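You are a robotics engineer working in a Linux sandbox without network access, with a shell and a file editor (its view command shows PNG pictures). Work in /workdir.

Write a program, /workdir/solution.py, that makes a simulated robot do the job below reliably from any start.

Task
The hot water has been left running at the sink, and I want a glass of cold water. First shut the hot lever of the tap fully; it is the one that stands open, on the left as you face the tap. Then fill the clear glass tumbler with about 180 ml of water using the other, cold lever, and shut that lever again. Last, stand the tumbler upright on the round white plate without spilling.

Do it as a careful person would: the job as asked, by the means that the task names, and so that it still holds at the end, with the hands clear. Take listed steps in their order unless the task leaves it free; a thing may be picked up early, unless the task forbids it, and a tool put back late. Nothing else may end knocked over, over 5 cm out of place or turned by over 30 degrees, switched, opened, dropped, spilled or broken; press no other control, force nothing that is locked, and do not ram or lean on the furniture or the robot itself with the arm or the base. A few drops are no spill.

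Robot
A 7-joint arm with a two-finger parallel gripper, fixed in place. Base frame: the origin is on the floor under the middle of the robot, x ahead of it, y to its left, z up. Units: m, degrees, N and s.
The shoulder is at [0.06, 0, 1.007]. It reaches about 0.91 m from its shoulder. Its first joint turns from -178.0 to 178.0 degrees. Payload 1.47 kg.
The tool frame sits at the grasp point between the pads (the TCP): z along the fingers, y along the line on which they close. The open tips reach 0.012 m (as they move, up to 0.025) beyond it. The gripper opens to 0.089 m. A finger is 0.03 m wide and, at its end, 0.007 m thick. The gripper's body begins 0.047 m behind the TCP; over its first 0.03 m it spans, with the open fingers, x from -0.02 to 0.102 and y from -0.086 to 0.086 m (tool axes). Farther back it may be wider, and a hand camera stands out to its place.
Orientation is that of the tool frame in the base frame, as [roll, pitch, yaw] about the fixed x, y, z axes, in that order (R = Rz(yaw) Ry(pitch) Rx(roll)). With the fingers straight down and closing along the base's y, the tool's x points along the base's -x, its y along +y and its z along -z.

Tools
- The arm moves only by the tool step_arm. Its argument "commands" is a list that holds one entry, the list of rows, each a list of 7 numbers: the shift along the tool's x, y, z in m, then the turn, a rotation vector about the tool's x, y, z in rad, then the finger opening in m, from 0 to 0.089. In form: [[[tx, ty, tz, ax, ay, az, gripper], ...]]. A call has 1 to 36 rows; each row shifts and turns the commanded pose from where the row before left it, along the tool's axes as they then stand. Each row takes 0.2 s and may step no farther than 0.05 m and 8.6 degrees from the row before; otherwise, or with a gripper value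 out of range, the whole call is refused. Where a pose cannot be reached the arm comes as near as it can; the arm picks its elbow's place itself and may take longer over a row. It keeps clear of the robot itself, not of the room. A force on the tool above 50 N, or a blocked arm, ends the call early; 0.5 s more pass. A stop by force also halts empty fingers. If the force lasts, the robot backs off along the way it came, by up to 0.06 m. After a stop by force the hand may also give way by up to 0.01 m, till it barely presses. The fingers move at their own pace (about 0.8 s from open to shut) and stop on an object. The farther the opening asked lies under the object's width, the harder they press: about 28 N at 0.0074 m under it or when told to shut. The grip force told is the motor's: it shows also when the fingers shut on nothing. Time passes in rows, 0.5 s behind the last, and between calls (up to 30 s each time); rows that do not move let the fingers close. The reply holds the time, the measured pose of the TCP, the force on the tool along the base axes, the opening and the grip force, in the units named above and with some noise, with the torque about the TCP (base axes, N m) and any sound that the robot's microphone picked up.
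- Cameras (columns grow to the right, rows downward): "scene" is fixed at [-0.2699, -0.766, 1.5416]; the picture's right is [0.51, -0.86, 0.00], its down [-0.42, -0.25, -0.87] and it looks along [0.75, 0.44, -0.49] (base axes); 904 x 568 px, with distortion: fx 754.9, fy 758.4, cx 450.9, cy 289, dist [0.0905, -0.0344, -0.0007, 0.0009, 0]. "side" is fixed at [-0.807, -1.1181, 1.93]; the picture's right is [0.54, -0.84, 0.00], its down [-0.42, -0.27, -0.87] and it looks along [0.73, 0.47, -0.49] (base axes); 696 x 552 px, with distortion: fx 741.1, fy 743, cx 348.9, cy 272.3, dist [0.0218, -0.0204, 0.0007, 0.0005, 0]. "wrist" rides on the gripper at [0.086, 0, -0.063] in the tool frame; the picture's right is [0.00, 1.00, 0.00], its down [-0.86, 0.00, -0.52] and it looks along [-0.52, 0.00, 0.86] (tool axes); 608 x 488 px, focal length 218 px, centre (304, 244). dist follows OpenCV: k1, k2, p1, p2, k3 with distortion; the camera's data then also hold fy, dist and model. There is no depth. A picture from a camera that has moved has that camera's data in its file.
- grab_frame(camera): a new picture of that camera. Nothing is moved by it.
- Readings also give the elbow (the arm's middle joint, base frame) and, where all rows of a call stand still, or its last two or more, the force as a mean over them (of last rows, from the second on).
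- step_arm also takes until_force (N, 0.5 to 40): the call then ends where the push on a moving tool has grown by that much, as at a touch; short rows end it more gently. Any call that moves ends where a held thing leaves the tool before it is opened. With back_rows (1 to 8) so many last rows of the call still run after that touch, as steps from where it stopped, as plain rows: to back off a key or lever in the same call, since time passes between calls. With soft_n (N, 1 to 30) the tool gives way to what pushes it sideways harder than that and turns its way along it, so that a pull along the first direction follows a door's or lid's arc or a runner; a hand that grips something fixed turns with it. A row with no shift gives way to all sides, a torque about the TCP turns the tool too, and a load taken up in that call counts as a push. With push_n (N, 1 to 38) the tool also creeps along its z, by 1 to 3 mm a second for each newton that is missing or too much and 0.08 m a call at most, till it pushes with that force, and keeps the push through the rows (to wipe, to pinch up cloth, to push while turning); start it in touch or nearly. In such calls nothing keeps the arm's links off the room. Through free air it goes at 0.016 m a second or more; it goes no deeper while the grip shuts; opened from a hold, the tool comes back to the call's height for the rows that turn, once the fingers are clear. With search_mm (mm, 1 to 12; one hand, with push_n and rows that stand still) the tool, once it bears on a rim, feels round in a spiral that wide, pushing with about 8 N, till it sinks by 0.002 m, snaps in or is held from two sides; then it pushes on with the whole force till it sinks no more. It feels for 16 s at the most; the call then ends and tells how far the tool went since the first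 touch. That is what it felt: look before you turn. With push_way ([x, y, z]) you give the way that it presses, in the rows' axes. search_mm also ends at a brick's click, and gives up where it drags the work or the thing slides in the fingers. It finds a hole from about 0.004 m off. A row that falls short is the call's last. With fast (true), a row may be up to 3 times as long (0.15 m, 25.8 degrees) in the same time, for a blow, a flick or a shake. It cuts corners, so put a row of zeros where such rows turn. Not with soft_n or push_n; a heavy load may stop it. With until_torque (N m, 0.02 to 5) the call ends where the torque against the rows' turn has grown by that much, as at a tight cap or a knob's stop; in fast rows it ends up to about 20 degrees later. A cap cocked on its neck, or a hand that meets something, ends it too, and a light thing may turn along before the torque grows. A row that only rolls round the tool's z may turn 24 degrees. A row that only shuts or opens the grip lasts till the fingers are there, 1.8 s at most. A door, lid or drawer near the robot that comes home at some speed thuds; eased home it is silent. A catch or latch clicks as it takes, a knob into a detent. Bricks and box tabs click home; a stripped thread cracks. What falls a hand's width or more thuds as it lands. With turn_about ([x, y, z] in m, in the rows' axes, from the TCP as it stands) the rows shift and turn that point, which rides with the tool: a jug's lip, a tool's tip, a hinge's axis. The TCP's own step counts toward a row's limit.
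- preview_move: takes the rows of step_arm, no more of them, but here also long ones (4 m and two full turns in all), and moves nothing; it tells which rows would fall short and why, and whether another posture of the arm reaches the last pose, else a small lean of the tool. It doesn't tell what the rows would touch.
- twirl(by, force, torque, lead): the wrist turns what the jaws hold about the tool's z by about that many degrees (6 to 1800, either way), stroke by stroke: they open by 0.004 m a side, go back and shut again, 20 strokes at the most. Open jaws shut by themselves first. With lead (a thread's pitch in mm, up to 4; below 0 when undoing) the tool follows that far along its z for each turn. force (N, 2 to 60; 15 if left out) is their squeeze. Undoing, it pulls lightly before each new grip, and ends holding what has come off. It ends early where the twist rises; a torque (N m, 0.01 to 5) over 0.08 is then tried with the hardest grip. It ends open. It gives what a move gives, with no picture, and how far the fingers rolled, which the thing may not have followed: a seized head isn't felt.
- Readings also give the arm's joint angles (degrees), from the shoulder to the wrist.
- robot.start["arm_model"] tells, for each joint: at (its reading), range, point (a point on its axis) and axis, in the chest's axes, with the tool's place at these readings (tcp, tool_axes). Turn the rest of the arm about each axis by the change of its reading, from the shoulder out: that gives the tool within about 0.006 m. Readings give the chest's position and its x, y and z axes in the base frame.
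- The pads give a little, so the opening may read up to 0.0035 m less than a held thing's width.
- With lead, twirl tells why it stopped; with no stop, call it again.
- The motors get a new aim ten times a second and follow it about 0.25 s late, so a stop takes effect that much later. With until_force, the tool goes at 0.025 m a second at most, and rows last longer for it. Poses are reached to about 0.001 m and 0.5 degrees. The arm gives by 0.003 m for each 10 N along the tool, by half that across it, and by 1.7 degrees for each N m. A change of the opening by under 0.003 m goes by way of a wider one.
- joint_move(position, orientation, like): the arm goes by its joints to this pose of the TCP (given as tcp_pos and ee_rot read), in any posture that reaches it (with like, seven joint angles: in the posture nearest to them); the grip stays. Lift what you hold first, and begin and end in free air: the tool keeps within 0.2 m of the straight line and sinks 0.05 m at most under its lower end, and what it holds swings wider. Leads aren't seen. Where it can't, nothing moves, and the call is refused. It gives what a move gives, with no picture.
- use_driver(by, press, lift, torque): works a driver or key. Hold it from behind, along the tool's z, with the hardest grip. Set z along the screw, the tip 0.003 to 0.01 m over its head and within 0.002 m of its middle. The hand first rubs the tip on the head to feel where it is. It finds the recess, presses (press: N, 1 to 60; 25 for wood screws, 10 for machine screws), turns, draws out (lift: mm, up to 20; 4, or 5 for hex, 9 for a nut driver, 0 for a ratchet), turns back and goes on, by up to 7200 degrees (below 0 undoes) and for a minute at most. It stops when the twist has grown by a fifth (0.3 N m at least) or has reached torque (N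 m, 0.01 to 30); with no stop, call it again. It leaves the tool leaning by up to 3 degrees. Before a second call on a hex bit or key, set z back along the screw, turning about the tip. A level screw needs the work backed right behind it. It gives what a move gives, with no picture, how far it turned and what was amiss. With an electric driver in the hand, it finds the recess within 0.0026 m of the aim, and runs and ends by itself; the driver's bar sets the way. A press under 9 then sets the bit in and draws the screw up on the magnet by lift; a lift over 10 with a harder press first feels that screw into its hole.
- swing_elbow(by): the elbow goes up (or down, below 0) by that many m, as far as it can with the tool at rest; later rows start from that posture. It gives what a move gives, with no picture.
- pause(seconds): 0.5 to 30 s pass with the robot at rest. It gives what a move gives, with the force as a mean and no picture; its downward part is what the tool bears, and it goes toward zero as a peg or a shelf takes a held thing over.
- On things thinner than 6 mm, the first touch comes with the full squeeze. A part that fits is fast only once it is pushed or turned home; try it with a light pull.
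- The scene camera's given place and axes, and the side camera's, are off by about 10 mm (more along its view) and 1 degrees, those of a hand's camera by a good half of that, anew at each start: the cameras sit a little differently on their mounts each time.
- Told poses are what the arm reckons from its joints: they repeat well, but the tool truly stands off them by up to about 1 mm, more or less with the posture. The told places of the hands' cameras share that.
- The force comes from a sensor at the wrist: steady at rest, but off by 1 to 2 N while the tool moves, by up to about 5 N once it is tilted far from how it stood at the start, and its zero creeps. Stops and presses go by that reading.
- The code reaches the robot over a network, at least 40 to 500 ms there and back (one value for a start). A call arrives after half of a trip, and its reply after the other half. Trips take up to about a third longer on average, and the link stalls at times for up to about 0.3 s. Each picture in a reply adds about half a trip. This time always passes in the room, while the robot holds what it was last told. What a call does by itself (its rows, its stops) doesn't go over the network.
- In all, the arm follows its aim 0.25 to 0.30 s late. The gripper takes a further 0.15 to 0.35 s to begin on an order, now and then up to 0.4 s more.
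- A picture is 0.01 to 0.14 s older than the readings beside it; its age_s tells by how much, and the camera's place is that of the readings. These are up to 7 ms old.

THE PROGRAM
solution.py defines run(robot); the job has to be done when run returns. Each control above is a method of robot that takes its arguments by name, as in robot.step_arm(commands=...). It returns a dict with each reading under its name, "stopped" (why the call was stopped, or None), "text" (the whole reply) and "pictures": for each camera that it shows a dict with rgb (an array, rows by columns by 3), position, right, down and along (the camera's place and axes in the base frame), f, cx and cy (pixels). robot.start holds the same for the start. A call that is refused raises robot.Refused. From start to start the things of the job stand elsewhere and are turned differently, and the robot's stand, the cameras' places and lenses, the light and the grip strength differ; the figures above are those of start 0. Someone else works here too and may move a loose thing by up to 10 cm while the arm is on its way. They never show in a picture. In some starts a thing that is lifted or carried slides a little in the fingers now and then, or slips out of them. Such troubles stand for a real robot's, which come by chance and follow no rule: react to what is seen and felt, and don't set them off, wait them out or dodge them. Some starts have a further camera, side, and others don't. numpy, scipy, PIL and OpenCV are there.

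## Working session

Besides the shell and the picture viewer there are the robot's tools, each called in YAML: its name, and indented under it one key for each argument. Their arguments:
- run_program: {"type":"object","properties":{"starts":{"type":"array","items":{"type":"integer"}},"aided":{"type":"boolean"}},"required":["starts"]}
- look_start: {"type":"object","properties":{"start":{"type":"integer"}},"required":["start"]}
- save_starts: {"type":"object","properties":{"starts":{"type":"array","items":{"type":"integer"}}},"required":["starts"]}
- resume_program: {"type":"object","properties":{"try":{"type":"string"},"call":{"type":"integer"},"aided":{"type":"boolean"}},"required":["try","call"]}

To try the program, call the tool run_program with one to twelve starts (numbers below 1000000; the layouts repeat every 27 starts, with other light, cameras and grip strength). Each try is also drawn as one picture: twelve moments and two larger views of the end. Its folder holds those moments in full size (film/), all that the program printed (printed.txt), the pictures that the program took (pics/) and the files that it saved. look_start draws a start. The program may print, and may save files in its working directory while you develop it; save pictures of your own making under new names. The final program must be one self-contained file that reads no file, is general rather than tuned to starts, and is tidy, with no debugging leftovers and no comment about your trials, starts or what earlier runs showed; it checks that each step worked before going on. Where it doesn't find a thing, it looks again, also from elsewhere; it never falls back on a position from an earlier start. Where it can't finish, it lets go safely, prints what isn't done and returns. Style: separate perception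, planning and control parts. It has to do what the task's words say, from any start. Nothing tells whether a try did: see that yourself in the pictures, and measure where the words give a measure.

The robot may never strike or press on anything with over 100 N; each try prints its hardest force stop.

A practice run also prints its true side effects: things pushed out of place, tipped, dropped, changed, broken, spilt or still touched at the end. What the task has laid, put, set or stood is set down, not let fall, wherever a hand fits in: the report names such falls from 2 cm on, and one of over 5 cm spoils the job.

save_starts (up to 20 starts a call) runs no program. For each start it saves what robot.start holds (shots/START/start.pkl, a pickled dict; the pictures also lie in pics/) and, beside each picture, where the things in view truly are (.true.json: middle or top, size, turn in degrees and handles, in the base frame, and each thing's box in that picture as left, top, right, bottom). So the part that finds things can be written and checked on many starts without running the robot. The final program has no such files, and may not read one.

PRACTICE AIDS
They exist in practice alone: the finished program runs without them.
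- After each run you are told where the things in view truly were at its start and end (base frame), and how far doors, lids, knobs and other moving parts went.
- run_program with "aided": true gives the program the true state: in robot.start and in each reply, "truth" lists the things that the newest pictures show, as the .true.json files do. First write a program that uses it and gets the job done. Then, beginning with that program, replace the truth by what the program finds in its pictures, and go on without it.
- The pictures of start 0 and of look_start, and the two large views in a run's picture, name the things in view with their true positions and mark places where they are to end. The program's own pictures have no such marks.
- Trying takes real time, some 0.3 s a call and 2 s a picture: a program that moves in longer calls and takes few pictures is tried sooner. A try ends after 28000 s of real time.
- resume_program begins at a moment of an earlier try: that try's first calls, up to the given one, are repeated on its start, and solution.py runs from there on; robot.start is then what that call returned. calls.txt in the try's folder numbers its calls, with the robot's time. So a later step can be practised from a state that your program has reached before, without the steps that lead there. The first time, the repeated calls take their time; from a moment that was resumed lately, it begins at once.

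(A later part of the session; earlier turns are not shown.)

```bash
cd /workdir; cat src/4_job.py; cat dev/wrap.py; cat dev/pl.sh
```

```text
# ======================================================================================
# Control: the job
# ======================================================================================

WANTED_ML, CLOSE_ENOUGH_ML = 180.0, 6.0
GENTLE_STREAM = 22.0        # degrees of the cold lever
PAST_SHUT = -12.0           # a shutting stroke aims here and ends at the lever's stop
SHUT_WITHIN = 8.0           # degrees, as a lever may look that has been felt at its stop
FIRST_DIP = 3.0             # seconds in the stream, to learn how fast the water comes
DIP_TRANSIT = 0.8           # seconds of water that the way into the stream and out of it gives
STILLING = 2.0              # seconds for the water to come to rest before its level is read
ROWS_TO_A_LEG = 12          # the glass is looked at after so many rows of a carry
SLID, MOST_SAG = 0.005, 0.030                   # of the glass, down between the fingers
LEVEL_WITHIN, CENTRED_WITHIN = 0.0045, 0.025    # of the glass's foot in the plate


class Job:
    """The steps of the job. Each checks its result, and raises Trouble if it cannot get it."""

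    def __init__(self, robot):
        self.robot, self.arm = robot, Arm(robot)
        self.kinematics = Kinematics(robot.start)
        self.views = [View(picture, self.arm.measured(), self.arm.width()) if camera == "wrist"
                      else View(picture) for camera, picture in robot.start["pictures"].items()]
        self.mount = np.eye(4)
        self.room = self.planner = None
        self.holding = self.running = False
        self.felt_stop = {HOT: False, COLD: False}
        self.sag = self.volume = self.seconds_in_stream = 0.0

    # ---------------------------------------------------------------- getting about

    def jump(self, route):
        """Goes to a route's first pose by the joints. Tells whether that went as planned."""
        arm = self.arm
        return all(arm.jump(pose, posture) and np.abs(arm.joints() - posture).max() < SAME_POSTURE
                   for pose, posture in self.planner.hops(arm.joints(), route))

    def reach(self, options, mind_glass, dearest):
        """Goes to the first pose of the option that suits best. Gives its route, or None.

        A jump can be refused or end in another posture; then the routes are weighed anew.
        """
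        arm, planner = self.arm, self.planner
        for jumps_left in (4, 3, 2, 1, 0):
            joints = arm.joints()
            routes = planner.straight_routes(joints, options, mind_glass)[:1]
            if jumps_left:
                routes += planner.jump_routes(joints, options, mind_glass)[:8]
            for route in best_first(routes, dearest):
                if route.posture is None:
                    arm.go(route.poses[0])
                    return route
                if self.jump(route):
                    return route
                if np.abs(arm.joints() - joints).max() > 1:
                    break
            else:
                break
        return None

    def get_clear(self):
        self.arm.go(free_pose(self.room, self.arm.command))

    def travel(self, options, mind_glass=True):
        """Like reach, but it gets clear first, and makes a detour where there is no fair way."""
        self.get_clear()
        detours = (None, GATES[HOT], OVER_COUNTER, GATES[COLD])
        for dearest, detour in product((FAIR_COST, np.inf), detours):
            if detour is None or self.reach(lookout_options(self.room, detour), True, dearest):
                route = self.reach(options, mind_glass, dearest)
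                if route:
                    return route
        raise Trouble("the arm finds no way there")

    def look(self):
        """A picture from the hand. Each one is used to keep track of the plate."""
        self.arm.rest()
        picture = self.robot.grab_frame(camera="wrist")["pictures"]["wrist"]
        view = View(picture, self.arm.measured(), self.arm.width())
        view.remount(self.mount)
        room = self.room
        if room and room.plate is not None:
            plate = find_plate(view, room, room.plate)
            room.plate = room.plate if plate is None else plate
        return view

    def look_from(self, place):
        self.arm.go(self.travel(lookout_options(self.room, place)).poses[1])
        return self.look()

    # ---------------------------------------------------------------- finding things

    def search_sink(self, views):
        """The tap's frame, roughly. While it is in doubt the hand turns to look elsewhere."""
        roll = -np.sign(self.arm.joints()[-1]) * np.radians(55)
        axis = self.kinematics.tool[:3, :3].T @ self.kinematics.axes[-1]
        for _ in range(4):
            tap, lead = find_sink(views)
            if lead > 1.12:
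                return tap
            self.arm.go(self.arm.command @ pose_of(rotation=turn(roll * axis)))
            views.append(self.look())
        raise Trouble("the sink is nowhere to be seen")

    def calibrate(self, views, reaches):
        """Fits the tap's frame and the camera's mount. Tells whether the fit is good."""
        views = [view for view in views if view.tool is not None]
        tap, mount, support = fit_sink(views, self.room.tap, self.mount, reaches)
        if support > 0.5:
            self.room.tap, self.mount = tap, mount
        return support > 0.5

    def search(self, find, name):
        """Looks for a loose thing from one place after another."""
        for place in (BEFORE_TAP[HOT], OVER_COUNTER, BESIDE_TAP[HOT], BEFORE_TAP[COLD]):
            found = find(self.look_from(place), self.room)
            if found is not None:
                return found
        raise Trouble(f"{name} is nowhere to be seen standing on the counter")

    def read_lever(self, side):
        for place in (BESIDE_TAP[-side], BEFORE_TAP[-side]):
            angle = find_lever(self.look_from(place), self.room, side)
            if angle is not None:
                return angle
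        raise Trouble("the lever cannot be made out")

    # ---------------------------------------------------------------- the levers

    def turn_lever(self, side, end):
        """Takes a lever by its handle, turns it to that angle or to its stop, and lets go."""
        arm, room = self.arm, self.room
        start = room.levers[side]
        route = self.travel(lever_options(room, side, start, end))
        _, wide, near, on_handle = route.poses[:4]
        arm.opening = ROUND_LEVER
        arm.go(wide, near)
        room.levers[side], self.felt_stop[side] = None, False
        if arm.move(on_handle, until_force=6):
            arm.grip(SHUT, soft_n=3)
            arm.command = arm.measured()
            if self.grips_lever():
                along_axis = room.tap[:3, 1]
                aside = (arm.command - on_handle)[:3, 3] @ along_axis * along_axis
                rows = int(abs(end - start) / 4) + 1
                stroke = lever_stroke(room, side, start, end, route.choice, rows + 1)
                arm.follow([shifted(pose, aside) for pose in stroke[1:]], until_force=20)
                self.felt_stop[side] = end < 0 and self.press_home()
            arm.grip(ROUND_LEVER)
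        arm.rest()
        arm.go(*lever_standoffs(room, side, arm.command)[::-1])

    def grips_lever(self):
        return ROD_RADII[0] < self.arm.width() < 3 * ROD_RADII[1]

    def press_home(self):
        """Pushes the held lever until it gives no farther. Tells whether it got there."""
        arm, onward = self.arm, self.room.tap[:3, 0]
        for _ in range(4):
            if not self.grips_lever():
                break
            before = arm.measured()
            arm.move(shifted(arm.command, 0.008 * onward), speed=0.01, until_force=16)
            if (arm.measured() - before)[:3, 3] @ onward < 0.0005:
                return True
        return False

    def set_lever(self, side, end, will_do):
        """Turns a lever until a picture shows it at an angle that will do."""
        levers = self.room.levers
        for turns_left in (3, 2, 1, 0):
            if levers[side] is None:
                levers[side] = self.read_lever(side)
            if will_do(levers[side]):
                return
            if turns_left:
                self.turn_lever(side, end)
        raise Trouble(f"the lever stays at {levers[side]:.0f} degrees")

    def shut_lever(self, side):
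        self.set_lever(side, PAST_SHUT, lambda angle: self.felt_stop[side] and angle < SHUT_WITHIN)

    # ---------------------------------------------------------------- the glass

    def close_in(self, heading):
        """Brings the open fingers round the glass, looking as they come.

        Tells whether that worked; it does not if the glass has been moved meanwhile.
        """
        arm, room = self.arm, self.room
        arm.opening = OPEN
        for stage, leeway in ((1, 0.02), (2, 0.008)):
            arm.go(glass_standoffs(glass_pose(room, room.glass, heading))[stage])
            expected, room.glass = room.glass, find_glass(self.look(), room, room.glass)
            if room.glass is None or np.linalg.norm(room.glass - expected) > leeway:
                return False
        if not arm.move(glass_pose(room, room.glass, heading), until_force=4):
            return False
        glass = find_held_glass(self.look())
        return glass is not None and np.linalg.norm(glass[:3, 3] - room.glass) < 0.008

    def grips_glass(self):
        return self.arm.width() > ON_GLASS + 0.008

    def take_glass(self, onward):
        """Grips the glass from the side and lifts it. Gives the choice among the onward ways."""
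        arm, room = self.arm, self.room
        for _ in range(5):
            if room.glass is None:
                room.glass = self.search(find_glass, "the glass")
            options = pick_options(room, self.kinematics.shoulder, onward)
            heading, choice = self.travel(options, mind_glass=False).choice
            if self.close_in(heading):
                arm.grip(ON_GLASS)
                if self.grips_glass():
                    self.holding = True
                    arm.move(lifted(arm.command), speed=0.04)
                    return choice
            self.withdraw()
        raise Trouble("the glass cannot be gripped")

    def withdraw(self):
        """Opens the fingers and takes them straight up, clear of wherever the glass may be."""
        arm = self.arm
        self.holding = False
        if arm.opening != OPEN:
            arm.grip(OPEN)
        rise = WORKTOP + GLASS_HEIGHT + 0.055 - arm.command[2, 3]
        arm.go(shifted(arm.command, max(rise, 0) * UP), speed=0.08)

    def check_hold(self):
        """Feels and looks how the glass hangs. Gives the view, and the glass's pose if it shows."""
        view = self.look()
        if not self.grips_glass():
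            self.room.glass = None
            self.withdraw()
            return view, None
        glass = find_held_glass(view)
        self.sag = MOST_SAG if glass is None else held_foot(view.tool)[2] - glass[2, 3]
        return view, glass

    def slack(self):
        """How much higher the hand has to be for a glass that has slid."""
        return self.sag if self.sag > SLID else 0.0

    def bring(self, ways):
        """Carries the glass to the first pose of one of the ways, and gives that way.

        It takes the glass first, and anew whenever it has slid or slipped.
        """
        arm, room, shoulder = self.arm, self.room, self.kinematics.shoulder
        choice, bumps = None, 0
        for _ in range(40):
            if not self.holding:
                choice, bumps = self.take_glass(ways(room, shoulder)), 0
            elif choice is None:
                routes = self.planner.straight_routes(arm.joints(), ways(room, shoulder), False)
                choice = routes[0].choice if routes else 0
            self.check_hold()
            if not self.holding:
                continue
            if self.slack() and can_stand(room, held_foot(arm.command)):
                self.lower(room.ground(held_foot(arm.command)))
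                self.let_go()
                continue
            if bumps > 4:
                raise Trouble("something is in the way of the glass")
            way = ways(room, shoulder)[choice]
            higher = self.slack() + min(bumps, 2) * CARRY_LIFT
            poses = carry_poses(room, arm.command, way[0], higher)
            if gap(arm.command, poses[0])[0] > 0.002:
                arm.move(poses[0], speed=0.04)
            if gap(poses[0], poses[-1])[0] < 0.005:
                return way
            bumps += not arm.follow(poses[1:ROWS_TO_A_LEG + 1], until_force=2.5)
        raise Trouble("the glass does not get there")

    def lower(self, foot):
        """Lowers the glass onto that point by feel. Gives how much too early it touched."""
        arm = self.arm
        down = shifted(arm.command, foot - held_foot(arm.command))
        if arm.move(shifted(down, -0.01 * UP), speed=0.012, until_force=3):
            raise Trouble("there is nothing under the glass to stand it on")
        return (arm.measured() - down)[2, 3] - self.sag

    def let_go(self):
        """Releases the standing glass and takes the hand back and up."""
        arm = self.arm
        self.room.glass = self.room.ground(held_foot(arm.command))
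        arm.grip(OPEN)
        self.holding = False
        arm.rest()
        _, far, near = glass_standoffs(arm.command)
        arm.go(near, speed=0.06)
        arm.go(far)

    def see_it_stand(self):
        self.room.glass = find_glass(self.look(), self.room, self.room.glass)
        if self.room.glass is None:
            self.room.glass = self.search(find_glass, "the glass")

    def park(self):
        """Stands the held glass on the counter."""
        self.lower(held_foot(self.bring(parking_options)[1]))
        self.let_go()
        self.see_it_stand()

    def dip(self, ready, under, seconds):
        """Holds the glass in the stream for about that long."""
        arm = self.arm
        ready, under = (shifted(pose, self.slack() * UP) for pose in (ready, under))
        rows = int(np.clip(round((seconds - DIP_TRANSIT) / ROW_TIME), 0, MOST_ROWS - 11))
        self.seconds_in_stream += DIP_TRANSIT + rows * ROW_TIME
        way_in, way_out = glide(arm.command, [under], 0.1), glide(under, [ready], 0.1)
        if not arm.follow(way_in + [under] * rows + way_out):
            arm.go(ready)
        arm.rest(STILLING)

    def filled(self):
        return self.volume > WANTED_ML - CLOSE_ENOUGH_ML

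    def fill(self):
        """Dips the glass in the stream, reading the level each time, till it holds enough.

        Where the level does not show, it is reckoned from the flow so far.
        """
        way = self.bring(stream_options)
        for _ in range(10):
            if self.filled():
                return
            if not self.volume and self.seconds_in_stream > 2.5 * FIRST_DIP:
                raise Trouble("no water shows in the glass")
            flow = self.volume / max(self.seconds_in_stream, DIP_TRANSIT)
            missing = WANTED_ML - self.volume
            portion = missing if missing < 60 else missing - 30
            self.dip(*way, portion / flow if flow else FIRST_DIP)
            view, glass = self.check_hold()
            if not self.holding:
                self.volume = self.seconds_in_stream = 0.0
                raise Trouble("the glass has slipped out of the fingers")
            level = None if glass is None else water_volume(view, glass)
            self.volume = level or flow * self.seconds_in_stream
        raise Trouble(f"the glass holds only {self.volume:.0f} ml")

    # ---------------------------------------------------------------- the steps

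    def survey(self):
        """Finds the sink, the spout, the levers, the plate and the glass."""
        views = self.views
        self.room = room = Room(self.search_sink(views))
        self.planner = Planner(self.kinematics, room)
        for place in (BEFORE_TAP[HOT], OVER_COUNTER, BEFORE_TAP[COLD]):
            views.append(self.look_from(place))
            room.tap = find_sink(views)[0]
            if self.calibrate(views, (12, 8, 5, 3)):
                break
        else:
            raise Trouble("the sink does not look as expected")
        for place in (BESIDE_TAP[HOT], BEFORE_TAP[COLD], BESIDE_TAP[COLD]):
            views.append(self.look_from(place))
        swivel = find_swivel(views[-4:], room) if self.calibrate(views, (5, 3, 2)) else None
        if swivel is None:
            raise Trouble("the tap does not look as expected")
        overview, left, _, right = views[-4:]
        room.swivel = swivel
        room.levers = {HOT: find_lever(right, room, HOT), COLD: find_lever(left, room, COLD)}
        room.plate = find_plate(overview, room)
        room.glass = room.home = find_glass(overview, room)

    def shut_hot(self):
        self.shut_lever(HOT)

    def draw_water(self):
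        room = self.room
        if room.plate is None:
            room.plate = self.search(find_plate, "the plate")
        if room.home is None:
            room.glass = room.home = self.search(find_glass, "the glass")
        if not self.filled():
            self.running = True
            self.set_lever(COLD, GENTLE_STREAM, lambda angle: abs(angle - GENTLE_STREAM) < 7)
            self.fill()
        self.turn_off()
        print(f"The glass holds about {self.volume:.0f} ml.")

    def turn_off(self):
        """Frees the hand, and shuts the cold lever if it has been opened."""
        if self.holding:
            self.park()
        if self.running:
            self.shut_lever(COLD)
            self.running = False

    def serve(self):
        room = self.room
        for _ in range(4):
            if abs(self.lower(held_foot(self.bring(plate_options)[1]))) > LEVEL_WITHIN:
                self.park()                         # it met the rim, or the bare counter
                room.plate = self.search(find_plate, "the plate")
                continue
            self.let_go()
            self.see_it_stand()
            if room.from_plate(room.glass) + PLATE_RADIUS < CENTRED_WITHIN:
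                self.get_clear()
                return
        raise Trouble("the glass does not come to stand in the middle of the plate")

    def make_safe(self):
        """Puts the glass down, turns the water off and takes the hand away, as far as it can."""
        self.attempt(self.turn_off)
        if self.holding:
            print("The glass is still in the hand.")
        elif self.room:
            self.attempt(self.get_clear)
        if self.running:
            print("The cold water may still be running.")

    def attempt(self, step):
        """Runs a step, and once more if it fails. Tells whether it worked."""
        for _ in range(2):
            try:
                step()
                return True
            except (Trouble, self.robot.Refused) as trouble:
                print(f"Trouble: {trouble}.")
        return False


def run(robot):
    job = Job(robot)
    steps = [("find the things", job.survey),
             ("shut the hot lever", job.shut_hot),
             ("draw the cold water", job.draw_water),
             ("stand the glass on the plate", job.serve)]
    for number, (_, step) in enumerate(steps):
        if not job.attempt(step):
            job.make_safe()
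            print("Not done:", "; ".join(name for name, _ in steps[number:]))
            return
    print("Done.")

# ---- development wrapper
import pickle, sys, time, traceback
np.set_printoptions(precision=4, suppress=True, linewidth=200)
_run = run
class _Logged:
    def __init__(s, robot):
        s.r = robot; s.start = robot.start; s.Refused = robot.Refused; s.last = robot.start; s.T = {}
        s.log = [('start', robot.start['pictures'], robot.start.get('truth', []), robot.start, None)]; s.note(robot.start)
    def note(s, r):
        for t in r.get('truth', []): s.T[t['name']] = t
    def __getattr__(s, n):
        def f(**k):
            try: r = getattr(s.r, n)(**k)
            except s.Refused as e: print('   refused', n, e); raise
            s.note(r)
            if n == 'grab_frame':
                fr = sys._getframe(2); names = []
                while fr and len(names) < 2:
                    if fr.f_code.co_name not in ('look_from', '<lambda>', '<listcomp>', '<dictcomp>'): names.append(fr.f_code.co_name)
                    fr = fr.f_back
                tag = f'{len(s.log)}_{names[0]}'; job = sys._getframe(1).f_locals.get('self')
                s.log.append((tag, r['pictures'], r.get('truth', []), {a: b for a, b in s.last.items() if a != 'pictures'}, job and (job.mount, job.room and dict(vars(job.room)))))
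                print(tag, s.last['time_s'], np.round(s.last['joint angles']).astype(int), [(t['name'][:4], t.get('now', t.get('centre')), t.get('tilt')) for t in r.get('truth', []) if t['name'] in ('hot tap', 'cold tap', 'tumbler')])
            elif 'tcp_pos' in r:
                s.last = r
                if r.get('stopped'): print('    stopped', r['time_s'], r['stopped'], r['ft_force'], np.round(r['joint angles']).astype(int))
            return r
        return f
def _spy(owner, name, show):
    get = (lambda: owner[name]) if isinstance(owner, dict) else (lambda: getattr(owner, name))
    inner = get()
    def f(*a, **k):
        r = inner(*a, **k); print('   ', name, show(r, *a)); return r
    if isinstance(owner, dict): owner[name] = f
    else: setattr(owner, name, f)
_G = globals()
_spy(_G, 'find_sink', lambda r, *a: (r[0][:2, 3], round(float(np.degrees(np.arctan2(r[0][1, 0], r[0][0, 0]))), 1), round(float(r[1]), 2)))
_spy(_G, 'fit_sink', lambda r, *a: (r[0][:2, 3], round(float(np.degrees(np.arctan2(r[0][1, 0], r[0][0, 0]))), 2), r[1][:3, 3], round(float(r[2]), 2)))
for _n in ('find_swivel', 'find_lever', 'find_glass', 'find_plate', 'water_volume'): _spy(_G, _n, lambda r, *a: r)
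_spy(Job, 'reach', lambda r, j, *a: r and (r.choice, round(float(r.cost), 2), r.posture is not None))
_spy(Job, 'check_hold', lambda r, j: (round(float(j.sag), 4), j.arm.width(), r[1] is not None and round(float(np.degrees(np.arccos(min(r[1][2, 2], 1)))), 1)))
_spy(Job, 'lower', lambda r, *a: round(float(r), 4))
_spy(Job, 'dip', lambda r, j, a, b, s: round(float(s), 2))
_spy(Job, 'press_home', lambda r, j: (j.room.local(j.arm.measured()[:3, 3]), j.arm.width()))
_spy(Arm, 'jump', lambda r, arm, p, q: (r, np.round(q).astype(int), np.round(arm.joints()).astype(int)))
def run(robot):
    global _L
    _L = L = _Logged(robot); t0 = time.process_time()
    try: _run(L)
    finally:
        print('cpu', time.process_time() - t0, 'time', L.last['time_s']); pickle.dump(L.log, open('log.pkl', 'wb'))
# compact view of a run's printed log
cut -c1-260 runs/$1/printed.txt | sed 's/stopped in row \([0-9]*\): the force on the tool changed by as much as was asked; the commanded pose now lies on the row.s line, as far along as the tool got/r\1 touch/; s/np.float64//g; s/array//g' | grep -v "find_plate" | sed "s/\[('hot.*//" | awk '/^[0-9]+_check_hold/{printf "%s ", $0; next} {print}' | sed 's/  */ /g'
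```

```bash
cd /workdir; sh dev/pl.sh 015_start223 | head -120; echo ------; sh dev/pl.sh 015_start221 | head -130
```

```text
 find_sink (([ 0.4 , -0.648]), -43.5, 1.39)
 jump (True, ([-21, -45, -10, 105, -23, 102, 80]), ([-23, -44, -10, 106, -22, 102, 78]))
 jump (True, ([ 12, -68, -18, 127, -45, 86, 36]), ([ 12, -68, -18, 127, -45, 86, 36]))
 reach ((0.02, -8), 1.51, True)
1_survey 7.0 [ 11 -68 -18 127 -45 86 36] 
 find_sink (([ 0.43 , -0.618]), -45.0, 1.46)
 fit_sink (([ 0.4206, -0.6209]), -45.07, ([ 0.0012, 0.0021, -0.0015]), 0.92)
 reach ((-0.02, 8), 0.54, False)
2_survey 15.9 [ 6 -48 -20 147 -78 53 82] 
 reach ((0.02, -8), 0.36, False)
3_survey 25.3 [ 6 -70 -45 100 -56 87 -1] 
 jump (True, ([-23, -43, -55, 101, -12, 71, -35]), ([-25, -41, -55, 101, -10, 71, -37]))
 reach ((-0.02, -8), 1.34, True)
4_survey 32.1 [ 1 -54 -80 111 -8 35 -53] 
 fit_sink (([ 0.4222, -0.6207]), -44.95, ([ 0.0004, 0.0023, -0.0009]), 0.95)
 find_swivel 0.0
 find_lever 59.5
 find_lever 0.5
 find_glass [ 0.481 -0.0705 0.914 ]
 jump (True, ([ 36, -47, -42, 113, -38, 91, 31]), ([ 33, -45, -41, 113, -36, 89, 30]))
 reach ((30, 34, 12), 2.54, True)
 stopped 54.5 r18 touch [-0.2, -2.8, 0.8] [ 76 -45 -105 98 -106 58 78]
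 stopped 56.7 r6 touch [-0.6, 1.0, -0.1] [ 76 -45 -105 98 -105 58 78]
 press_home (([0.007 , 0.0683, 1.0318]), 0.014)
 jump (True, ([ 12, -48, -49, 106, -29, 84, 1]), ([ 11, -47, -49, 106, -28, 84, 0]))
 jump (True, ([-23, -43, -55, 101, -12, 71, -35]), ([-25, -41, -55, 101, -10, 71, -37]))
 reach ((-0.02, -8), 1.21, True)
5_read_lever 73.8 [ 2 -54 -80 111 -7 35 -54] 
 find_lever 0.5
 reach ((20, 34, 0), 0.67, False)
 jump (True, ([ 36, -47, -42, 113, -38, 91, 31]), ([ 33, -45, -41, 113, -35, 89, 30]))
 reach ((-0.02, 8), 1.28, True)
6_read_lever 105.2 [ 11 -49 -23 147 -80 57 84] 
 find_lever 20.5
 reach (((-9.54279008913604), -15), 1.35, False)
7_close_in 117.1 [ 16 -31 17 151 -67 71 117] 
 find_glass [ 0.4808 -0.0707 0.914 ]
8_close_in 120.7 [ 12 -22 17 155 -76 66 131] 
 find_glass [ 0.4813 -0.0713 0.914 ]
9_close_in 126.3 [ 6 -18 10 153 -87 59 131] 
10_check_hold 131.4 [ 6 -20 10 152 -86 59 129] check_hold (0.0014, 0.0784, 0.1)
11_check_hold 138.0 [ 0 -30 2 160 -91 55 126] check_hold (0.0016, 0.0784, 0.1)
 stopped 140.2 r2 touch [0.0, 0.2, 0.4] [ -1 -30 1 161 -92 55 126]
12_check_hold 141.6 [ -1 -30 1 161 -92 55 126] check_hold (0.0109, 0.0791, 2.4)
 stopped 143.9 r4 touch [0.3, 0.2, 1.2] [ -1 -30 2 161 -92 55 126]
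 lower 0.0021
 reach (((-23.264214324317347), -15), 1.17, False)
13_close_in 159.7 [ 6 -35 17 154 -65 74 116] 
 find_glass None
 reach ((0.02, -8), 0.27, False)
14_search 167.3 [ 17 -64 -16 127 -46 88 45] 
 find_glass [ 0.4326 -0.1538 0.914 ]
 reach (((-22.467845553935664), -15), 1.32, False)
15_close_in 176.7 [ 6 -35 18 154 -64 74 116] 
 find_glass None
 reach ((0.02, -8), 0.26, False)
16_search 184.4 [ 17 -63 -16 127 -46 87 45] 
 find_glass [ 0.4326 -0.1538 0.914 ]
 reach (((-22.46423670734109), -15), 1.31, False)
17_close_in 193.6 [ 5 -35 18 154 -64 73 116] 
 find_glass None
 reach ((0.02, -8), 0.26, False)
18_search 201.3 [ 16 -63 -16 127 -45 87 44] 
 find_glass [ 0.4326 -0.1537 0.914 ]
 reach (((-22.45322836497466), -15), 1.31, False)
19_close_in 210.4 [ 4 -36 19 154 -64 73 115] 
 find_glass None
 reach ((0.02, -8), 0.26, False)
20_search 218.4 [ 15 -63 -16 127 -44 86 44] 
 find_glass [ 0.4325 -0.1536 0.914 ]
 reach (((-22.441158457067754), -15), 1.32, False)
21_close_in 227.3 [ 3 -36 20 154 -63 72 115] 
 find_glass None
Trouble: the glass cannot be gripped.
 reach ((0.02, -8), 0.26, False)
22_search 234.9 [ 14 -63 -16 127 -44 86 43] 
 find_glass [ 0.4328 -0.1536 0.914 ]
 reach (((-22.432121681539467), -15), 1.32, False)
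23_close_in 244.3 [ 2 -36 20 154 -63 71 115] 
 find_glass None
 reach ((0.02, -8), 0.26, False)
24_search 252.2 [ 14 -63 -15 128 -44 86 44] 
 find_glass [ 0.4328 -0.1537 0.914 ]
 reach (((-22.444297597534995), -15), 1.32, False)
25_close_in 261.5 [ 2 -36 21 154 -63 72 115] 
 find_glass None
 reach ((0.02, -8), 0.26, False)
26_search 269.3 [ 13 -63 -15 128 -44 85 43] 
 find_glass [ 0.4327 -0.1537 0.914 ]
 reach (((-22.454672644410934), -15), 1.32, False)
27_close_in 278.6 [ 0 -37 22 154 -63 71 115] 
 find_glass None
 reach ((0.02, -8), 0.26, False)
28_search 286.4 [ 13 -63 -15 128 -44 85 43] 
 find_glass [ 0.433 -0.1537 0.914 ]
 reach (((-22.42932848407117), -15), 1.32, False)
29_close_in 296.0 [ -1 -37 23 154 -62 70 114] 
 find_glass None
 reach ((0.02, -8), 0.26, False)
30_search 303.6 [ 12 -63 -15 128 -43 84 42] 
 find_glass [ 0.4327 -0.1536 0.914 ]
 reach (((-22.436246305949023), -15), 1.32, False)
31_close_in 312.8 [ -1 -37 23 154 -62 70 114] 
 find_glass None
Trouble: the glass cannot be gripped.
 jump (True, ([-31, -33, 7, 129, -29, 76, 44]), ([-30, -32, 7, 128, -29, 76, 44]))
 jump (True, ([-61, -24, -5, 114, 1, 77, -11]), ([-59, -24, -7, 114, 1, 77, -11]))
 jump (True, ([-91, -15, -18, 99, 32, 77, -66]), ([-88, -15, -21, 99, 31, 77, -66]))
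 reach ((20, 34, 0), 1.9, True)
 stopped 337.1 r9 touch [0.8, 0.2, 0.2] [-68 33 -9 78 68 51 -84]
 stopped 339.3 r6 touch [-0.3, 5.1, 0.6] [-68 33 -9 78 68 51 -83]
 press_home (([ 0.0024, -0.072 , 1.0323]), 0.0129)
 reach ((0.02, 0), 1.33, False)
32_read_lever 357.2 [-90 -58 55 144 30 21 16] 
 find_lever -0.5
Not done: draw the cold water; stand the glass on the plate
cpu 51.916521235999994 time 360.9
------
 find_sink (([0.598, 0.462]), 43.5, 1.31)
 reach ((0.0, 8), 0.41, False)
1_survey 8.4 [ 36 -56 20 127 20 67 -3] 
 find_sink (([0.622, 0.486]), 45.0, 1.74)
 fit_sink (([0.6199, 0.4925]), 44.78, ([-0.0024, 0.0033, 0.0114]), 0.92)
 jump (True, ([ 56, -11, 13, 101, -1, 75, 14]), ([ 55, -11, 14, 101, -1, 75, 14]))
 reach ((-0.02, 8), 1.34, True)
2_survey 16.3 [ 30 -29 44 131 -46 31 79] 
 reach ((0.02, -8), 0.14, False)
3_survey 24.5 [ 44 -37 -25 118 -4 58 -18] 
 reach ((-0.02, 0), 0.37, False)
4_survey 29.4 [ 87 -41 -70 124 15 28 -64] 
 fit_sink (([0.62 , 0.4936]), 45.06, ([-0.0014, 0.0041, 0.0112]), 0.94)
 find_swivel 0.0
 find_lever 60.5
 find_lever 1.0
 find_glass [0.07 0.5513 0.914 ]
 jump (True, ([ 98, -12, -24, 101, -10, 76, 21]), ([ 93, -12, -20, 101, -9, 75, 20]))
 reach ((30, 34, 12), 3.35, True)
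 stopped 51.3 r19 touch [3.3, -0.1, -1.5] [ 59 31 -7 83 -62 37 77]
 stopped 53.0 r6 touch [-0.1, -3.2, -1.5] [ 59 31 -7 83 -62 37 76]
 press_home (([0.0047, 0.0689, 1.0325]), 0.0139)
 reach ((-0.02, 0), 0.4, False)
5_read_lever 67.6 [ 93 -53 -72 125 -8 27 -48] 
 find_lever 0.5
 reach ((20, 34, 0), 1.18, False)
 reach ((-0.02, 8), 0.64, False)
6_read_lever 97.5 [ 52 -22 27 130 -58 40 86] 
 find_lever 19.0
 reach (((88.90065414767048), 30), 1.48, False)
7_close_in 109.1 [ 119 -16 -55 133 72 54 -117] 
 find_glass [0.0708 0.5517 0.914 ]
8_close_in 111.8 [ 122 0 -60 135 88 63 -132] 
 find_glass [0.071 0.5523 0.914 ]
9_close_in 116.4 [ 127 8 -58 130 97 63 -130] 
10_check_hold 120.3 [ 128 6 -58 129 95 61 -128] check_hold (0.0002, 0.0783, 1.1)
 stopped 123.2 r7 touch [-0.2, -0.5, 0.1] [ 126 -3 -58 135 94 53 -130]
11_check_hold 124.3 [ 126 -3 -58 135 94 53 -130] check_hold (0.0134, 0.0795, 2.2)
 stopped 125.9 r4 touch [-0.4, -0.2, 0.5] [ 126 -3 -58 135 94 53 -130]
 lower -0.0014
 reach (((84.78887723695333), 30), 1.18, False)
12_close_in 138.6 [ 114 -23 -53 137 68 51 -115] 
 find_glass [0.108 0.529 0.914]
13_close_in 141.2 [ 121 -8 -62 139 84 58 -131] 
 find_glass [0.0479 0.5759 0.914 ]
 reach (((91.13720675315403), 30), 1.2, False)
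14_close_in 151.2 [ 120 -8 -54 129 77 59 -118] 
 find_glass [0.0485 0.575 0.914 ]
15_close_in 153.9 [ 123 7 -58 130 92 67 -130] 
 find_glass [0.0485 0.5756 0.914 ]
16_close_in 158.7 [ 124 13 -53 125 99 64 -128] 
17_check_hold 162.7 [ 124 11 -53 125 97 63 -126] check_hold (0.0007, 0.0777, 1.8)
18_check_hold 168.4 [ 121 -6 -54 136 94 49 -130] check_hold (0.0004, 0.0777, 2.8)
19_check_hold 174.2 [ 117 -21 -56 144 92 35 -132] check_hold (0.0008, 0.0777, 0.9)
20_check_hold 179.9 [ 106 -29 -55 148 91 27 -132] check_hold (0.0008, 0.0777, 1.6)
21_check_hold 185.6 [ 99 -32 -57 148 92 22 -134] check_hold (0.0004, 0.0777, 1.8)
22_check_hold 191.4 [ 95 -30 -62 144 96 20 -137] check_hold (-0.0004, 0.0777, 1.5)
23_check_hold 194.3 [ 95 -30 -65 143 97 20 -138] check_hold (0.0, 0.0777, 1.5)
 dip 3.0
24_check_hold 202.6 [ 96 -30 -65 143 97 20 -138] check_hold (0.0001, 0.0777, 1.6)
 water_volume 39.34899745403941
 dip 8.44
25_check_hold 213.7 [ 96 -30 -65 143 97 20 -138] check_hold (0.0001, 0.0777, 1.4)
 water_volume 120.76343242725093
 dip 4.32
26_check_hold 223.5 [ 96 -30 -65 143 97 20 -138] check_hold (-0.0001, 0.0777, 1.4)
 water_volume 183.08867608077304
27_check_hold 224.8 [ 96 -30 -65 143 97 20 -138] check_hold (-0.0001, 0.0777, 1.4)
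28_check_hold 230.6 [ 97 -32 -59 148 91 22 -134] check_hold (0.0001, 0.0777, 1.4)
29_check_hold 236.3 [ 104 -31 -56 148 89 26 -132] check_hold (0.0006, 0.0777, 1.9)
30_check_hold 242.0 [ 114 -24 -56 146 89 33 -131] check_hold (0.0003, 0.0777, 1.9)
31_check_hold 247.8 [ 124 -12 -58 139 91 45 -130] check_hold (0.0023, 0.0768, 0.3)
32_check_hold 253.4 [ 126 5 -56 130 95 60 -128] check_hold (0.0025, 0.0768, 0.2)
 stopped 256.1 r9 touch [0.1, -0.5, -3.3] [ 129 8 -60 130 97 62 -129]
 lower -0.0006
33_see_it_stand 263.1 [ 122 -18 -57 133 70 53 -115] 
 find_glass [0.0719 0.5513 0.914 ]
 reach ((20, 34, 0), 1.3, False)
 stopped 286.4 r7 touch [-0.1, 0.0, 1.2] [ 55 43 -40 73 87 52 -73]
 press_home (([ 0.0268, -0.0652, 1.0317]), 0.0023)
 reach ((0.0, 0), 0.67, False)
34_read_lever 303.5 [ 28 -21 48 124 -52 43 88] 
 find_lever 1.5
 reach ((20, 42, 0), 1.28, False)
 stopped 322.4 stopped in row 4: the force on the tool passed its limit at 50 N (the readings are from after the stop); the commanded pose is now the measured one [-0.1, -0.2, -0.4] [ 55 40 -39 73 75 55 -67]
 stopped 324.1 r6 touch [-0.4, 0.8, 0.6] [ 54 41 -39 73 74 54 -67]
 stopped 325.9 r6 touch [-1.5, 0.4, 0.4] [ 54 41 -39 72 74 54 -66]
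 press_home (([ 0.0088, -0.0708, 1.0314]), 0.0133)
 reach ((0.0, 0), 0.66, False)
35_read_lever 341.6 [ 30 -19 47 123 -54 45 89] 
 find_lever 1.5
The glass holds about 183 ml.
 reach (((103.69795481984987), 30), 1.06, False)
36_close_in 355.3 [ 68 6 -14 116 72 84 -121] 
 find_glass [0.0717 0.5517 0.914 ]
37_close_in 357.9 [ 74 12 -17 120 77 80 -131] 
 find_glass [0.0718 0.5519 0.914 ]
38_close_in 362.4 [ 78 13 -12 119 81 73 -129] 
39_check_hold 366.4 [ 78 12 -12 119 81 73 -127] check_hold (0.001, 0.0789, 1.6)
40_check_hold 372.1 [ 78 21 -9 106 89 62 -122] check_hold (0.0011, 0.0789, 2.3)
41_check_hold 378.0 [ 82 32 -10 89 93 51 -112] check_hold (0.0039, 0.0783, 0.8)
42_check_hold 383.8 [ 85 48 -12 64 94 39 -100] check_hold (0.0033, 0.0783, 0.9)
43_check_hold 386.3 [ 86 52 -13 58 93 37 -96] check_hold (0.0036, 0.0783, 0.5)
 stopped 390.2 r16 touch [0.2, -0.5, -2.1] [ 85 53 -11 58 94 37 -99]
 lower 0.0006
44_see_it_stand 398.1 [ 81 33 -10 80 91 40 -101] 
 find_glass [0.1515 0.8448 0.92 ]
Done.
cpu 31.692988971 time 399.8
```

```bash
cd /workdir; sh dev/pl.sh 015_start235 | head -150; echo; cat dev/t_near.py dev/lg.py
```

```text
 find_sink (([ 0.424, -0.684]), -45.0, 1.59)
 jump (True, ([-112, -51, 37, 101, 40, 109, 69]), ([-108, -49, 37, 101, 38, 107, 71]))
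 jump (True, ([-113, -56, 30, 112, 45, 96, 14]), ([-108, -54, 30, 113, 42, 93, 16]))
 jump (True, ([-114, -61, 24, 124, 49, 83, -40]), ([-108, -59, 23, 124, 46, 79, -38]))
 reach ((0.02, -8), 1.27, True)
1_survey 10.3 [-108 -59 23 124 46 79 -38] 
 find_sink (([ 0.424, -0.684]), -45.0, 1.73)
 fit_sink (([ 0.4219, -0.6905]), -44.82, ([ 0.0075, -0.0007, -0.001 ]), 0.93)
 reach ((0.02, 8), 0.47, False)
2_survey 20.1 [-109 -58 61 137 77 25 -32] 
 reach ((0.02, -8), 0.13, False)
3_survey 29.9 [-125 -3 19 89 34 71 -58] 
 reach ((-0.02, -8), 0.21, False)
4_survey 36.4 [-126 18 27 90 58 56 -91] 
 fit_sink (([ 0.4215, -0.6908]), -44.9, ([ 0.0083, 0.0005, -0.0007]), 0.94)
 find_swivel -1.0
 find_lever 59.5
 find_lever -0.5
 find_glass [ 0.4805 -0.1404 0.914 ]
 jump (True, ([-84, -10, 6, 97, 19, 77, -38]), ([-80, -10, 4, 97, 18, 77, -38]))
 jump (True, ([-39, -19, -5, 109, 1, 75, -9]), ([-40, -19, -4, 109, 1, 75, -10]))
 reach ((30, 34, 12), 3.04, True)
 stopped 64.8 r4 touch [1.0, -3.0, -1.4] [-18 45 -50 85 5 12 21]
 press_home (([0.025 , 0.0592, 1.0345]), 0.0025)
 jump (True, ([ 45, 14, -129, 97, 30, 79, -46]), ([ 42, 14, -127, 97, 31, 80, -47]))
 jump (True, ([ 2, 3, -114, 86, 39, 80, -69]), ([ 1, 3, -112, 85, 39, 80, -68]))
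 reach ((-0.02, -8), 1.24, True)
5_read_lever 85.0 [ 24 -32 -110 92 32 44 -79] 
 find_lever -0.5
 jump (True, ([ -3, -10, -71, 97, 13, 79, -33]), ([ -4, -10, -70, 97, 14, 79, -34]))
 jump (True, ([ 0, -24, -34, 108, -14, 77, 3]), ([ -1, -24, -33, 108, -14, 77, 2]))
 reach ((30, 34, 12), 1.58, True)
 stopped 105.7 r3 touch [-0.4, -1.0, 1.7] [-34 32 -28 89 -38 13 54]
 stopped 107.9 r6 touch [-2.4, -1.1, 2.9] [-35 32 -27 88 -38 14 53]
 stopped 109.9 r5 touch [-2.0, -1.3, 2.9] [-34 33 -28 88 -38 13 54]
 press_home (([0.0019, 0.0716, 1.032 ]), 0.0127)
 reach ((-0.02, -8), 0.51, False)
6_read_lever 126.9 [ 19 -63 -85 93 -24 42 -45] 
 find_lever -0.5
 reach ((10, 34, 0), 1.29, False)
 reach ((-0.02, -8), 0.73, False)
7_read_lever 162.6 [-34 -32 4 139 -64 41 83] 
 find_lever 22.0
 jump (True, ([-38, -28, -12, 123, 31, 82, -52]), ([-39, -28, -11, 123, 31, 82, -53]))
 jump (True, ([ -71, -32, 6, 138, 73, 88, -106]), ([ -73, -32, 7, 138, 74, 89, -106]))
 reach (((71.44612338330069), 30), 2.11, True)
8_close_in 176.5 [ -73 -27 10 148 76 82 -121] 
 find_glass [ 0.481 -0.141 0.914]
9_close_in 180.5 [ -69 -18 12 152 82 74 -133] 
 find_glass [ 0.4399 -0.0846 0.914 ]
 reach (((92.36478944720614), 30), 1.13, False)
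10_close_in 193.2 [ -69 -17 5 139 63 97 -128] 
 find_glass [ 0.4394 -0.0847 0.914 ]
11_close_in 197.4 [ -66 -10 7 145 65 88 -137] 
 find_glass [ 0.44 -0.0845 0.914 ]
12_close_in 203.4 [ -60 -13 12 148 74 82 -135] 
13_check_hold 209.2 [ -60 -14 12 147 74 83 -133] check_hold (0.0009, 0.0772, 1.5)
 stopped 214.2 r10 touch [0.6, -0.3, 0.6] [ -68 -18 8 150 74 81 -132]
14_check_hold 215.7 [ -68 -18 8 150 74 81 -132] check_hold (0.0135, 0.078, 1.0)
 stopped 218.3 r4 touch [0.7, -0.7, 1.2] [ -68 -18 8 150 74 81 -132]
 lower -0.0014
 reach (((81.86293124617339), 30), 1.07, False)
15_close_in 233.1 [ -74 -18 -2 140 61 97 -128] 
 find_glass [ 0.4079 -0.1507 0.914 ]
16_close_in 237.1 [ -71 -11 0 146 63 88 -137] 
 find_glass [ 0.4085 -0.1508 0.914 ]
17_close_in 243.1 [ -65 -14 5 149 72 82 -135] 
18_check_hold 248.6 [ -64 -16 5 148 72 82 -133] check_hold (0.001, 0.0767, 1.1)
19_check_hold 255.7 [ -73 -17 1 150 74 78 -131] check_hold (-0.0008, 0.0765, 2.1)
20_check_hold 262.7 [ -76 -16 -4 149 80 69 -130] check_hold (-0.0032, 0.0765, 0.8)
21_check_hold 269.8 [ -77 -12 -6 145 90 58 -130] check_hold (-0.0029, 0.0765, 0.4)
22_check_hold 276.9 [ -77 -5 -7 138 103 46 -131] check_hold (-0.0055, 0.076, 0.8)
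23_check_hold 280.7 [ -76 -4 -7 137 106 44 -132] check_hold (-0.0064, 0.076, 2.6)
 dip 3.0
24_check_hold 290.6 [ -76 -4 -8 136 106 44 -132] check_hold (-0.0062, 0.076, 2.9)
 water_volume 56.218641392410134
 dip 5.0
25_check_hold 302.5 [ -75 -4 -8 136 106 44 -132] check_hold (-0.0056, 0.076, 0.5)
 water_volume 149.62264335402068
 dip 1.62
26_check_hold 311.1 [ -74 -4 -9 136 106 44 -132] check_hold (-0.0059, 0.076, 0.6)
 water_volume 182.52425151026156
27_check_hold 313.4 [ -74 -4 -9 136 106 44 -132] check_hold (-0.0059, 0.076, 0.7)
28_check_hold 320.4 [ -71 -11 -8 145 98 50 -130] check_hold (-0.0054, 0.076, 0.8)
29_check_hold 328.2 [ -67 -17 -6 150 92 55 -129] check_hold (-0.0064, 0.076, 3.3)
30_check_hold 335.3 [ -64 -20 -1 152 89 60 -128] check_hold (-0.006, 0.076, 3.5)
31_check_hold 342.4 [ -57 -19 4 152 89 63 -129] check_hold (-0.0058, 0.076, 3.2)
32_check_hold 348.3 [ -52 -16 8 149 90 64 -129] check_hold (-0.0059, 0.076, 3.3)
 stopped 352.4 r12 touch [0.4, -1.0, -3.3] [ -51 -14 8 150 91 64 -133]
 lower 0.0009
33_see_it_stand 361.4 [ -58 -26 -3 149 74 76 -120] 
 find_glass [ 0.4848 -0.1363 0.914 ]
 jump (True, ([-107, -1, -2, 86, 36, 78, -67]), ([-101, -1, -9, 86, 37, 79, -67]))
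 reach ((20, 34, 12), 1.47, False)
 stopped 381.7 r9 touch [1.3, 0.3, 0.1] [-77 53 1 47 55 56 -70]
 stopped 383.6 r5 touch [-0.9, 6.8, 2.3] [-77 53 1 46 55 56 -70]
 press_home (([ 0.0059, -0.0714, 1.0328]), 0.0125)
 reach ((-0.02, -8), 0.5, False)
34_read_lever 402.4 [-96 -56 53 143 22 21 24] 
 find_lever -1.0
The glass holds about 183 ml.
 reach (((87.11874536950951), 45), 0.67, False)
35_close_in 417.9 [ -52 -10 -9 132 65 89 -125] 
 find_glass [ 0.4848 -0.1366 0.914 ]
36_close_in 422.6 [ -50 -3 -8 137 69 82 -134] 
 find_glass [ 0.4854 -0.136 0.914 ]
37_close_in 428.4 [ -44 -4 -2 139 76 75 -133] 
38_check_hold 433.9 [ -44 -5 -3 138 76 76 -131] check_hold (0.0014, 0.0785, 1.3)
39_check_hold 441.0 [ -39 7 1 124 83 67 -127] check_hold (0.0018, 0.0785, 0.9)
40_check_hold 448.4 [ -40 18 8 107 84 58 -120] check_hold (0.0017, 0.0785, 1.0)
41_check_hold 455.2 [ -35 32 8 88 83 51 -113] check_hold (0.0015, 0.0785, 1.3)
42_check_hold 459.9 [ -32 39 8 78 80 49 -108] check_hold (0.0016, 0.0785, 1.3)
 stopped 465.2 r18 touch [0.9, -0.8, -2.4] [ -33 41 9 78 82 48 -111]
 lower -0.0008
43_see_it_stand 474.2 [ -40 27 6 88 79 56 -107] 
 find_glass [ 0.7972 -0.2126 0.92 ]
Done.
cpu 30.926045431000002 time 477.0

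from lib import *
def ctx(d,tag):
    L,tap=run_of(d); e=L[tag]; mount,rv=e[4]; room=Room(**rv); return viewof(e,mount),room
if __name__=='__main__':
    ims=[]
    for tag in ('9_close_in','30_close_in','33_close_in','39_close_in','42_close_in','45_close_in'):
        v,room=ctx('014_start118',tag); near=np.r_[v.truth['tumbler']['centre'][:2],WORKTOP]
        feet=room.ground(counter_grid(room,0.002,near)); sc=rim_evidence(v,feet+RIM_HEIGHT*UP)
        lip=dark_line(v.scale(feet[np.argmax(sc)]+RIM_HEIGHT*UP)); foot,sup=fit_round_thing(v,feet,sc,GLASS_RIM,lip,4)
        tr=v.trace(GLASS_RIM.placed(pose_of(foot)),2.5,lip)
        print(tag,'grid',feet[np.argmax(sc)]-near,sc.max(),'fit',foot-near,'sup',sup,'ev',rim_evidence(v,foot[None]+RIM_HEIGHT*UP),'inview',tr.in_view,'scale',v.scale(foot+RIM_HEIGHT*UP))
        px=v.project(GLASS_RIM.points+foot); im=draw(v,px,3); c=(px.mean(0)*3).astype(int); ims.append(im[max(c[1]-260,0):max(c[1]-260,0)+520,c[0]-300:c[0]+300])
    cv2.imwrite('/workdir/v/p.png',mont(ims,3,600,520))
import sys,pickle,glob; sys.path.insert(0,'/workdir/dev')
from util import *
def getlog(d): return pickle.load(open(glob.glob(f'/workdir/runs/{d}/log.pkl')[0],'rb'))
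if __name__=='__main__':
    ims=[]
    for a in sys.argv[3:]:
        d,tags=a.split(':'); L={e[0]:e for e in getlog(d)}
        for t in tags.split(','):
            p=list(L[t][1].values())[0]; im=cv2.resize(p['rgb'][...,::-1].copy(),(608,488)); cv2.putText(im,d[4:]+' '+t,(5,25),0,0.7,(0,255,0),2); ims.append(im)
    sc=float(sys.argv[2]); cv2.imwrite('/workdir/v/p.png',mont(ims,int(sys.argv[1]),int(608*sc),int(488*sc)))
```

```bash
cd /workdir; ls runs/015_start221; head -50 runs/015_start221/calls.txt | cut -c1-250; grep -n "" runs/015_start221/calls.txt | sed -n 150,215p | cut -c1-250
```

```text
calls.txt
film
film.png
log.pkl
pics
printed.txt
solution.py
1 7.3 s step_arm
2 8.4 s pause
3 8.5 s grab_frame
4 12.6 s joint_move
5 15.2 s step_arm
6 16.3 s pause
7 16.3 s grab_frame
8 19.0 s step_arm
9 23.4 s step_arm
10 24.5 s pause
11 24.6 s grab_frame
12 26.3 s step_arm
13 28.4 s step_arm
14 29.4 s pause
15 29.5 s grab_frame
16 33.4 s step_arm
17 37.5 s joint_move
18 42.2 s step_arm
19 45.1 s step_arm
20 46.8 s step_arm
21 51.3 s step_arm
22 53.0 s step_arm
23 54.6 s step_arm
24 55.7 s pause
25 60.0 s step_arm
26 64.5 s step_arm
27 66.5 s step_arm
28 67.6 s pause
29 67.7 s grab_frame
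30 69.9 s step_arm
31 75.3 s step_arm
32 78.0 s step_arm
33 79.7 s step_arm
34 81.5 s step_arm
35 83.5 s step_arm
36 84.6 s pause
37 89.0 s step_arm
38 93.8 s step_arm
39 96.5 s step_arm
40 97.5 s pause
41 97.6 s grab_frame
42 100.3 s step_arm
43 106.6 s step_arm
44 108.0 s step_arm
45 109.1 s pause
46 109.2 s grab_frame
47 110.7 s step_arm
48 111.8 s pause
49 111.8 s grab_frame
50 115.3 s step_arm
150:150 286.4 s step_arm
151:151 288.1 s step_arm
152:152 289.1 s pause
153:153 294.0 s step_arm
154:154 299.4 s step_arm
155:155 302.4 s step_arm
156:156 303.5 s pause
157:157 303.6 s grab_frame
158:158 306.6 s step_arm
159:159 312.2 s step_arm
160:160 316.4 s step_arm
161:161 319.2 s step_arm
162:162 320.8 s step_arm
163:163 322.4 s step_arm
164:164 324.1 s step_arm
165:165 325.9 s step_arm
166:166 327.3 s step_arm
167:167 328.4 s pause
168:168 333.0 s step_arm
169:169 337.7 s step_arm
170:170 340.5 s step_arm
171:171 341.6 s pause
172:172 341.7 s grab_frame
173:173 344.6 s step_arm
174:174 352.7 s step_arm
175:175 354.2 s step_arm
176:176 355.3 s pause
177:177 355.3 s grab_frame
178:178 356.8 s step_arm
179:179 357.9 s pause
180:180 358.0 s grab_frame
181:181 361.4 s step_arm
182:182 362.4 s pause
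183:183 362.5 s grab_frame
184:184 364.1 s step_arm
185:185 365.3 s step_arm
186:186 366.4 s pause
187:187 366.5 s grab_frame
188:188 371.0 s step_arm
189:189 372.1 s pause
190:190 372.1 s grab_frame
191:191 376.9 s step_arm
192:192 378.0 s pause
193:193 378.1 s grab_frame
194:194 382.7 s step_arm
195:195 383.8 s pause
196:196 383.8 s grab_frame
197:197 385.2 s step_arm
198:198 386.3 s pause
199:199 386.3 s grab_frame
200:200 390.2 s step_arm
201:201 391.6 s step_arm
202:202 392.7 s pause
203:203 394.9 s step_arm
204:204 397.0 s step_arm
205:205 398.1 s pause
206:206 398.2 s grab_frame
207:207 399.8 s step_arm
```

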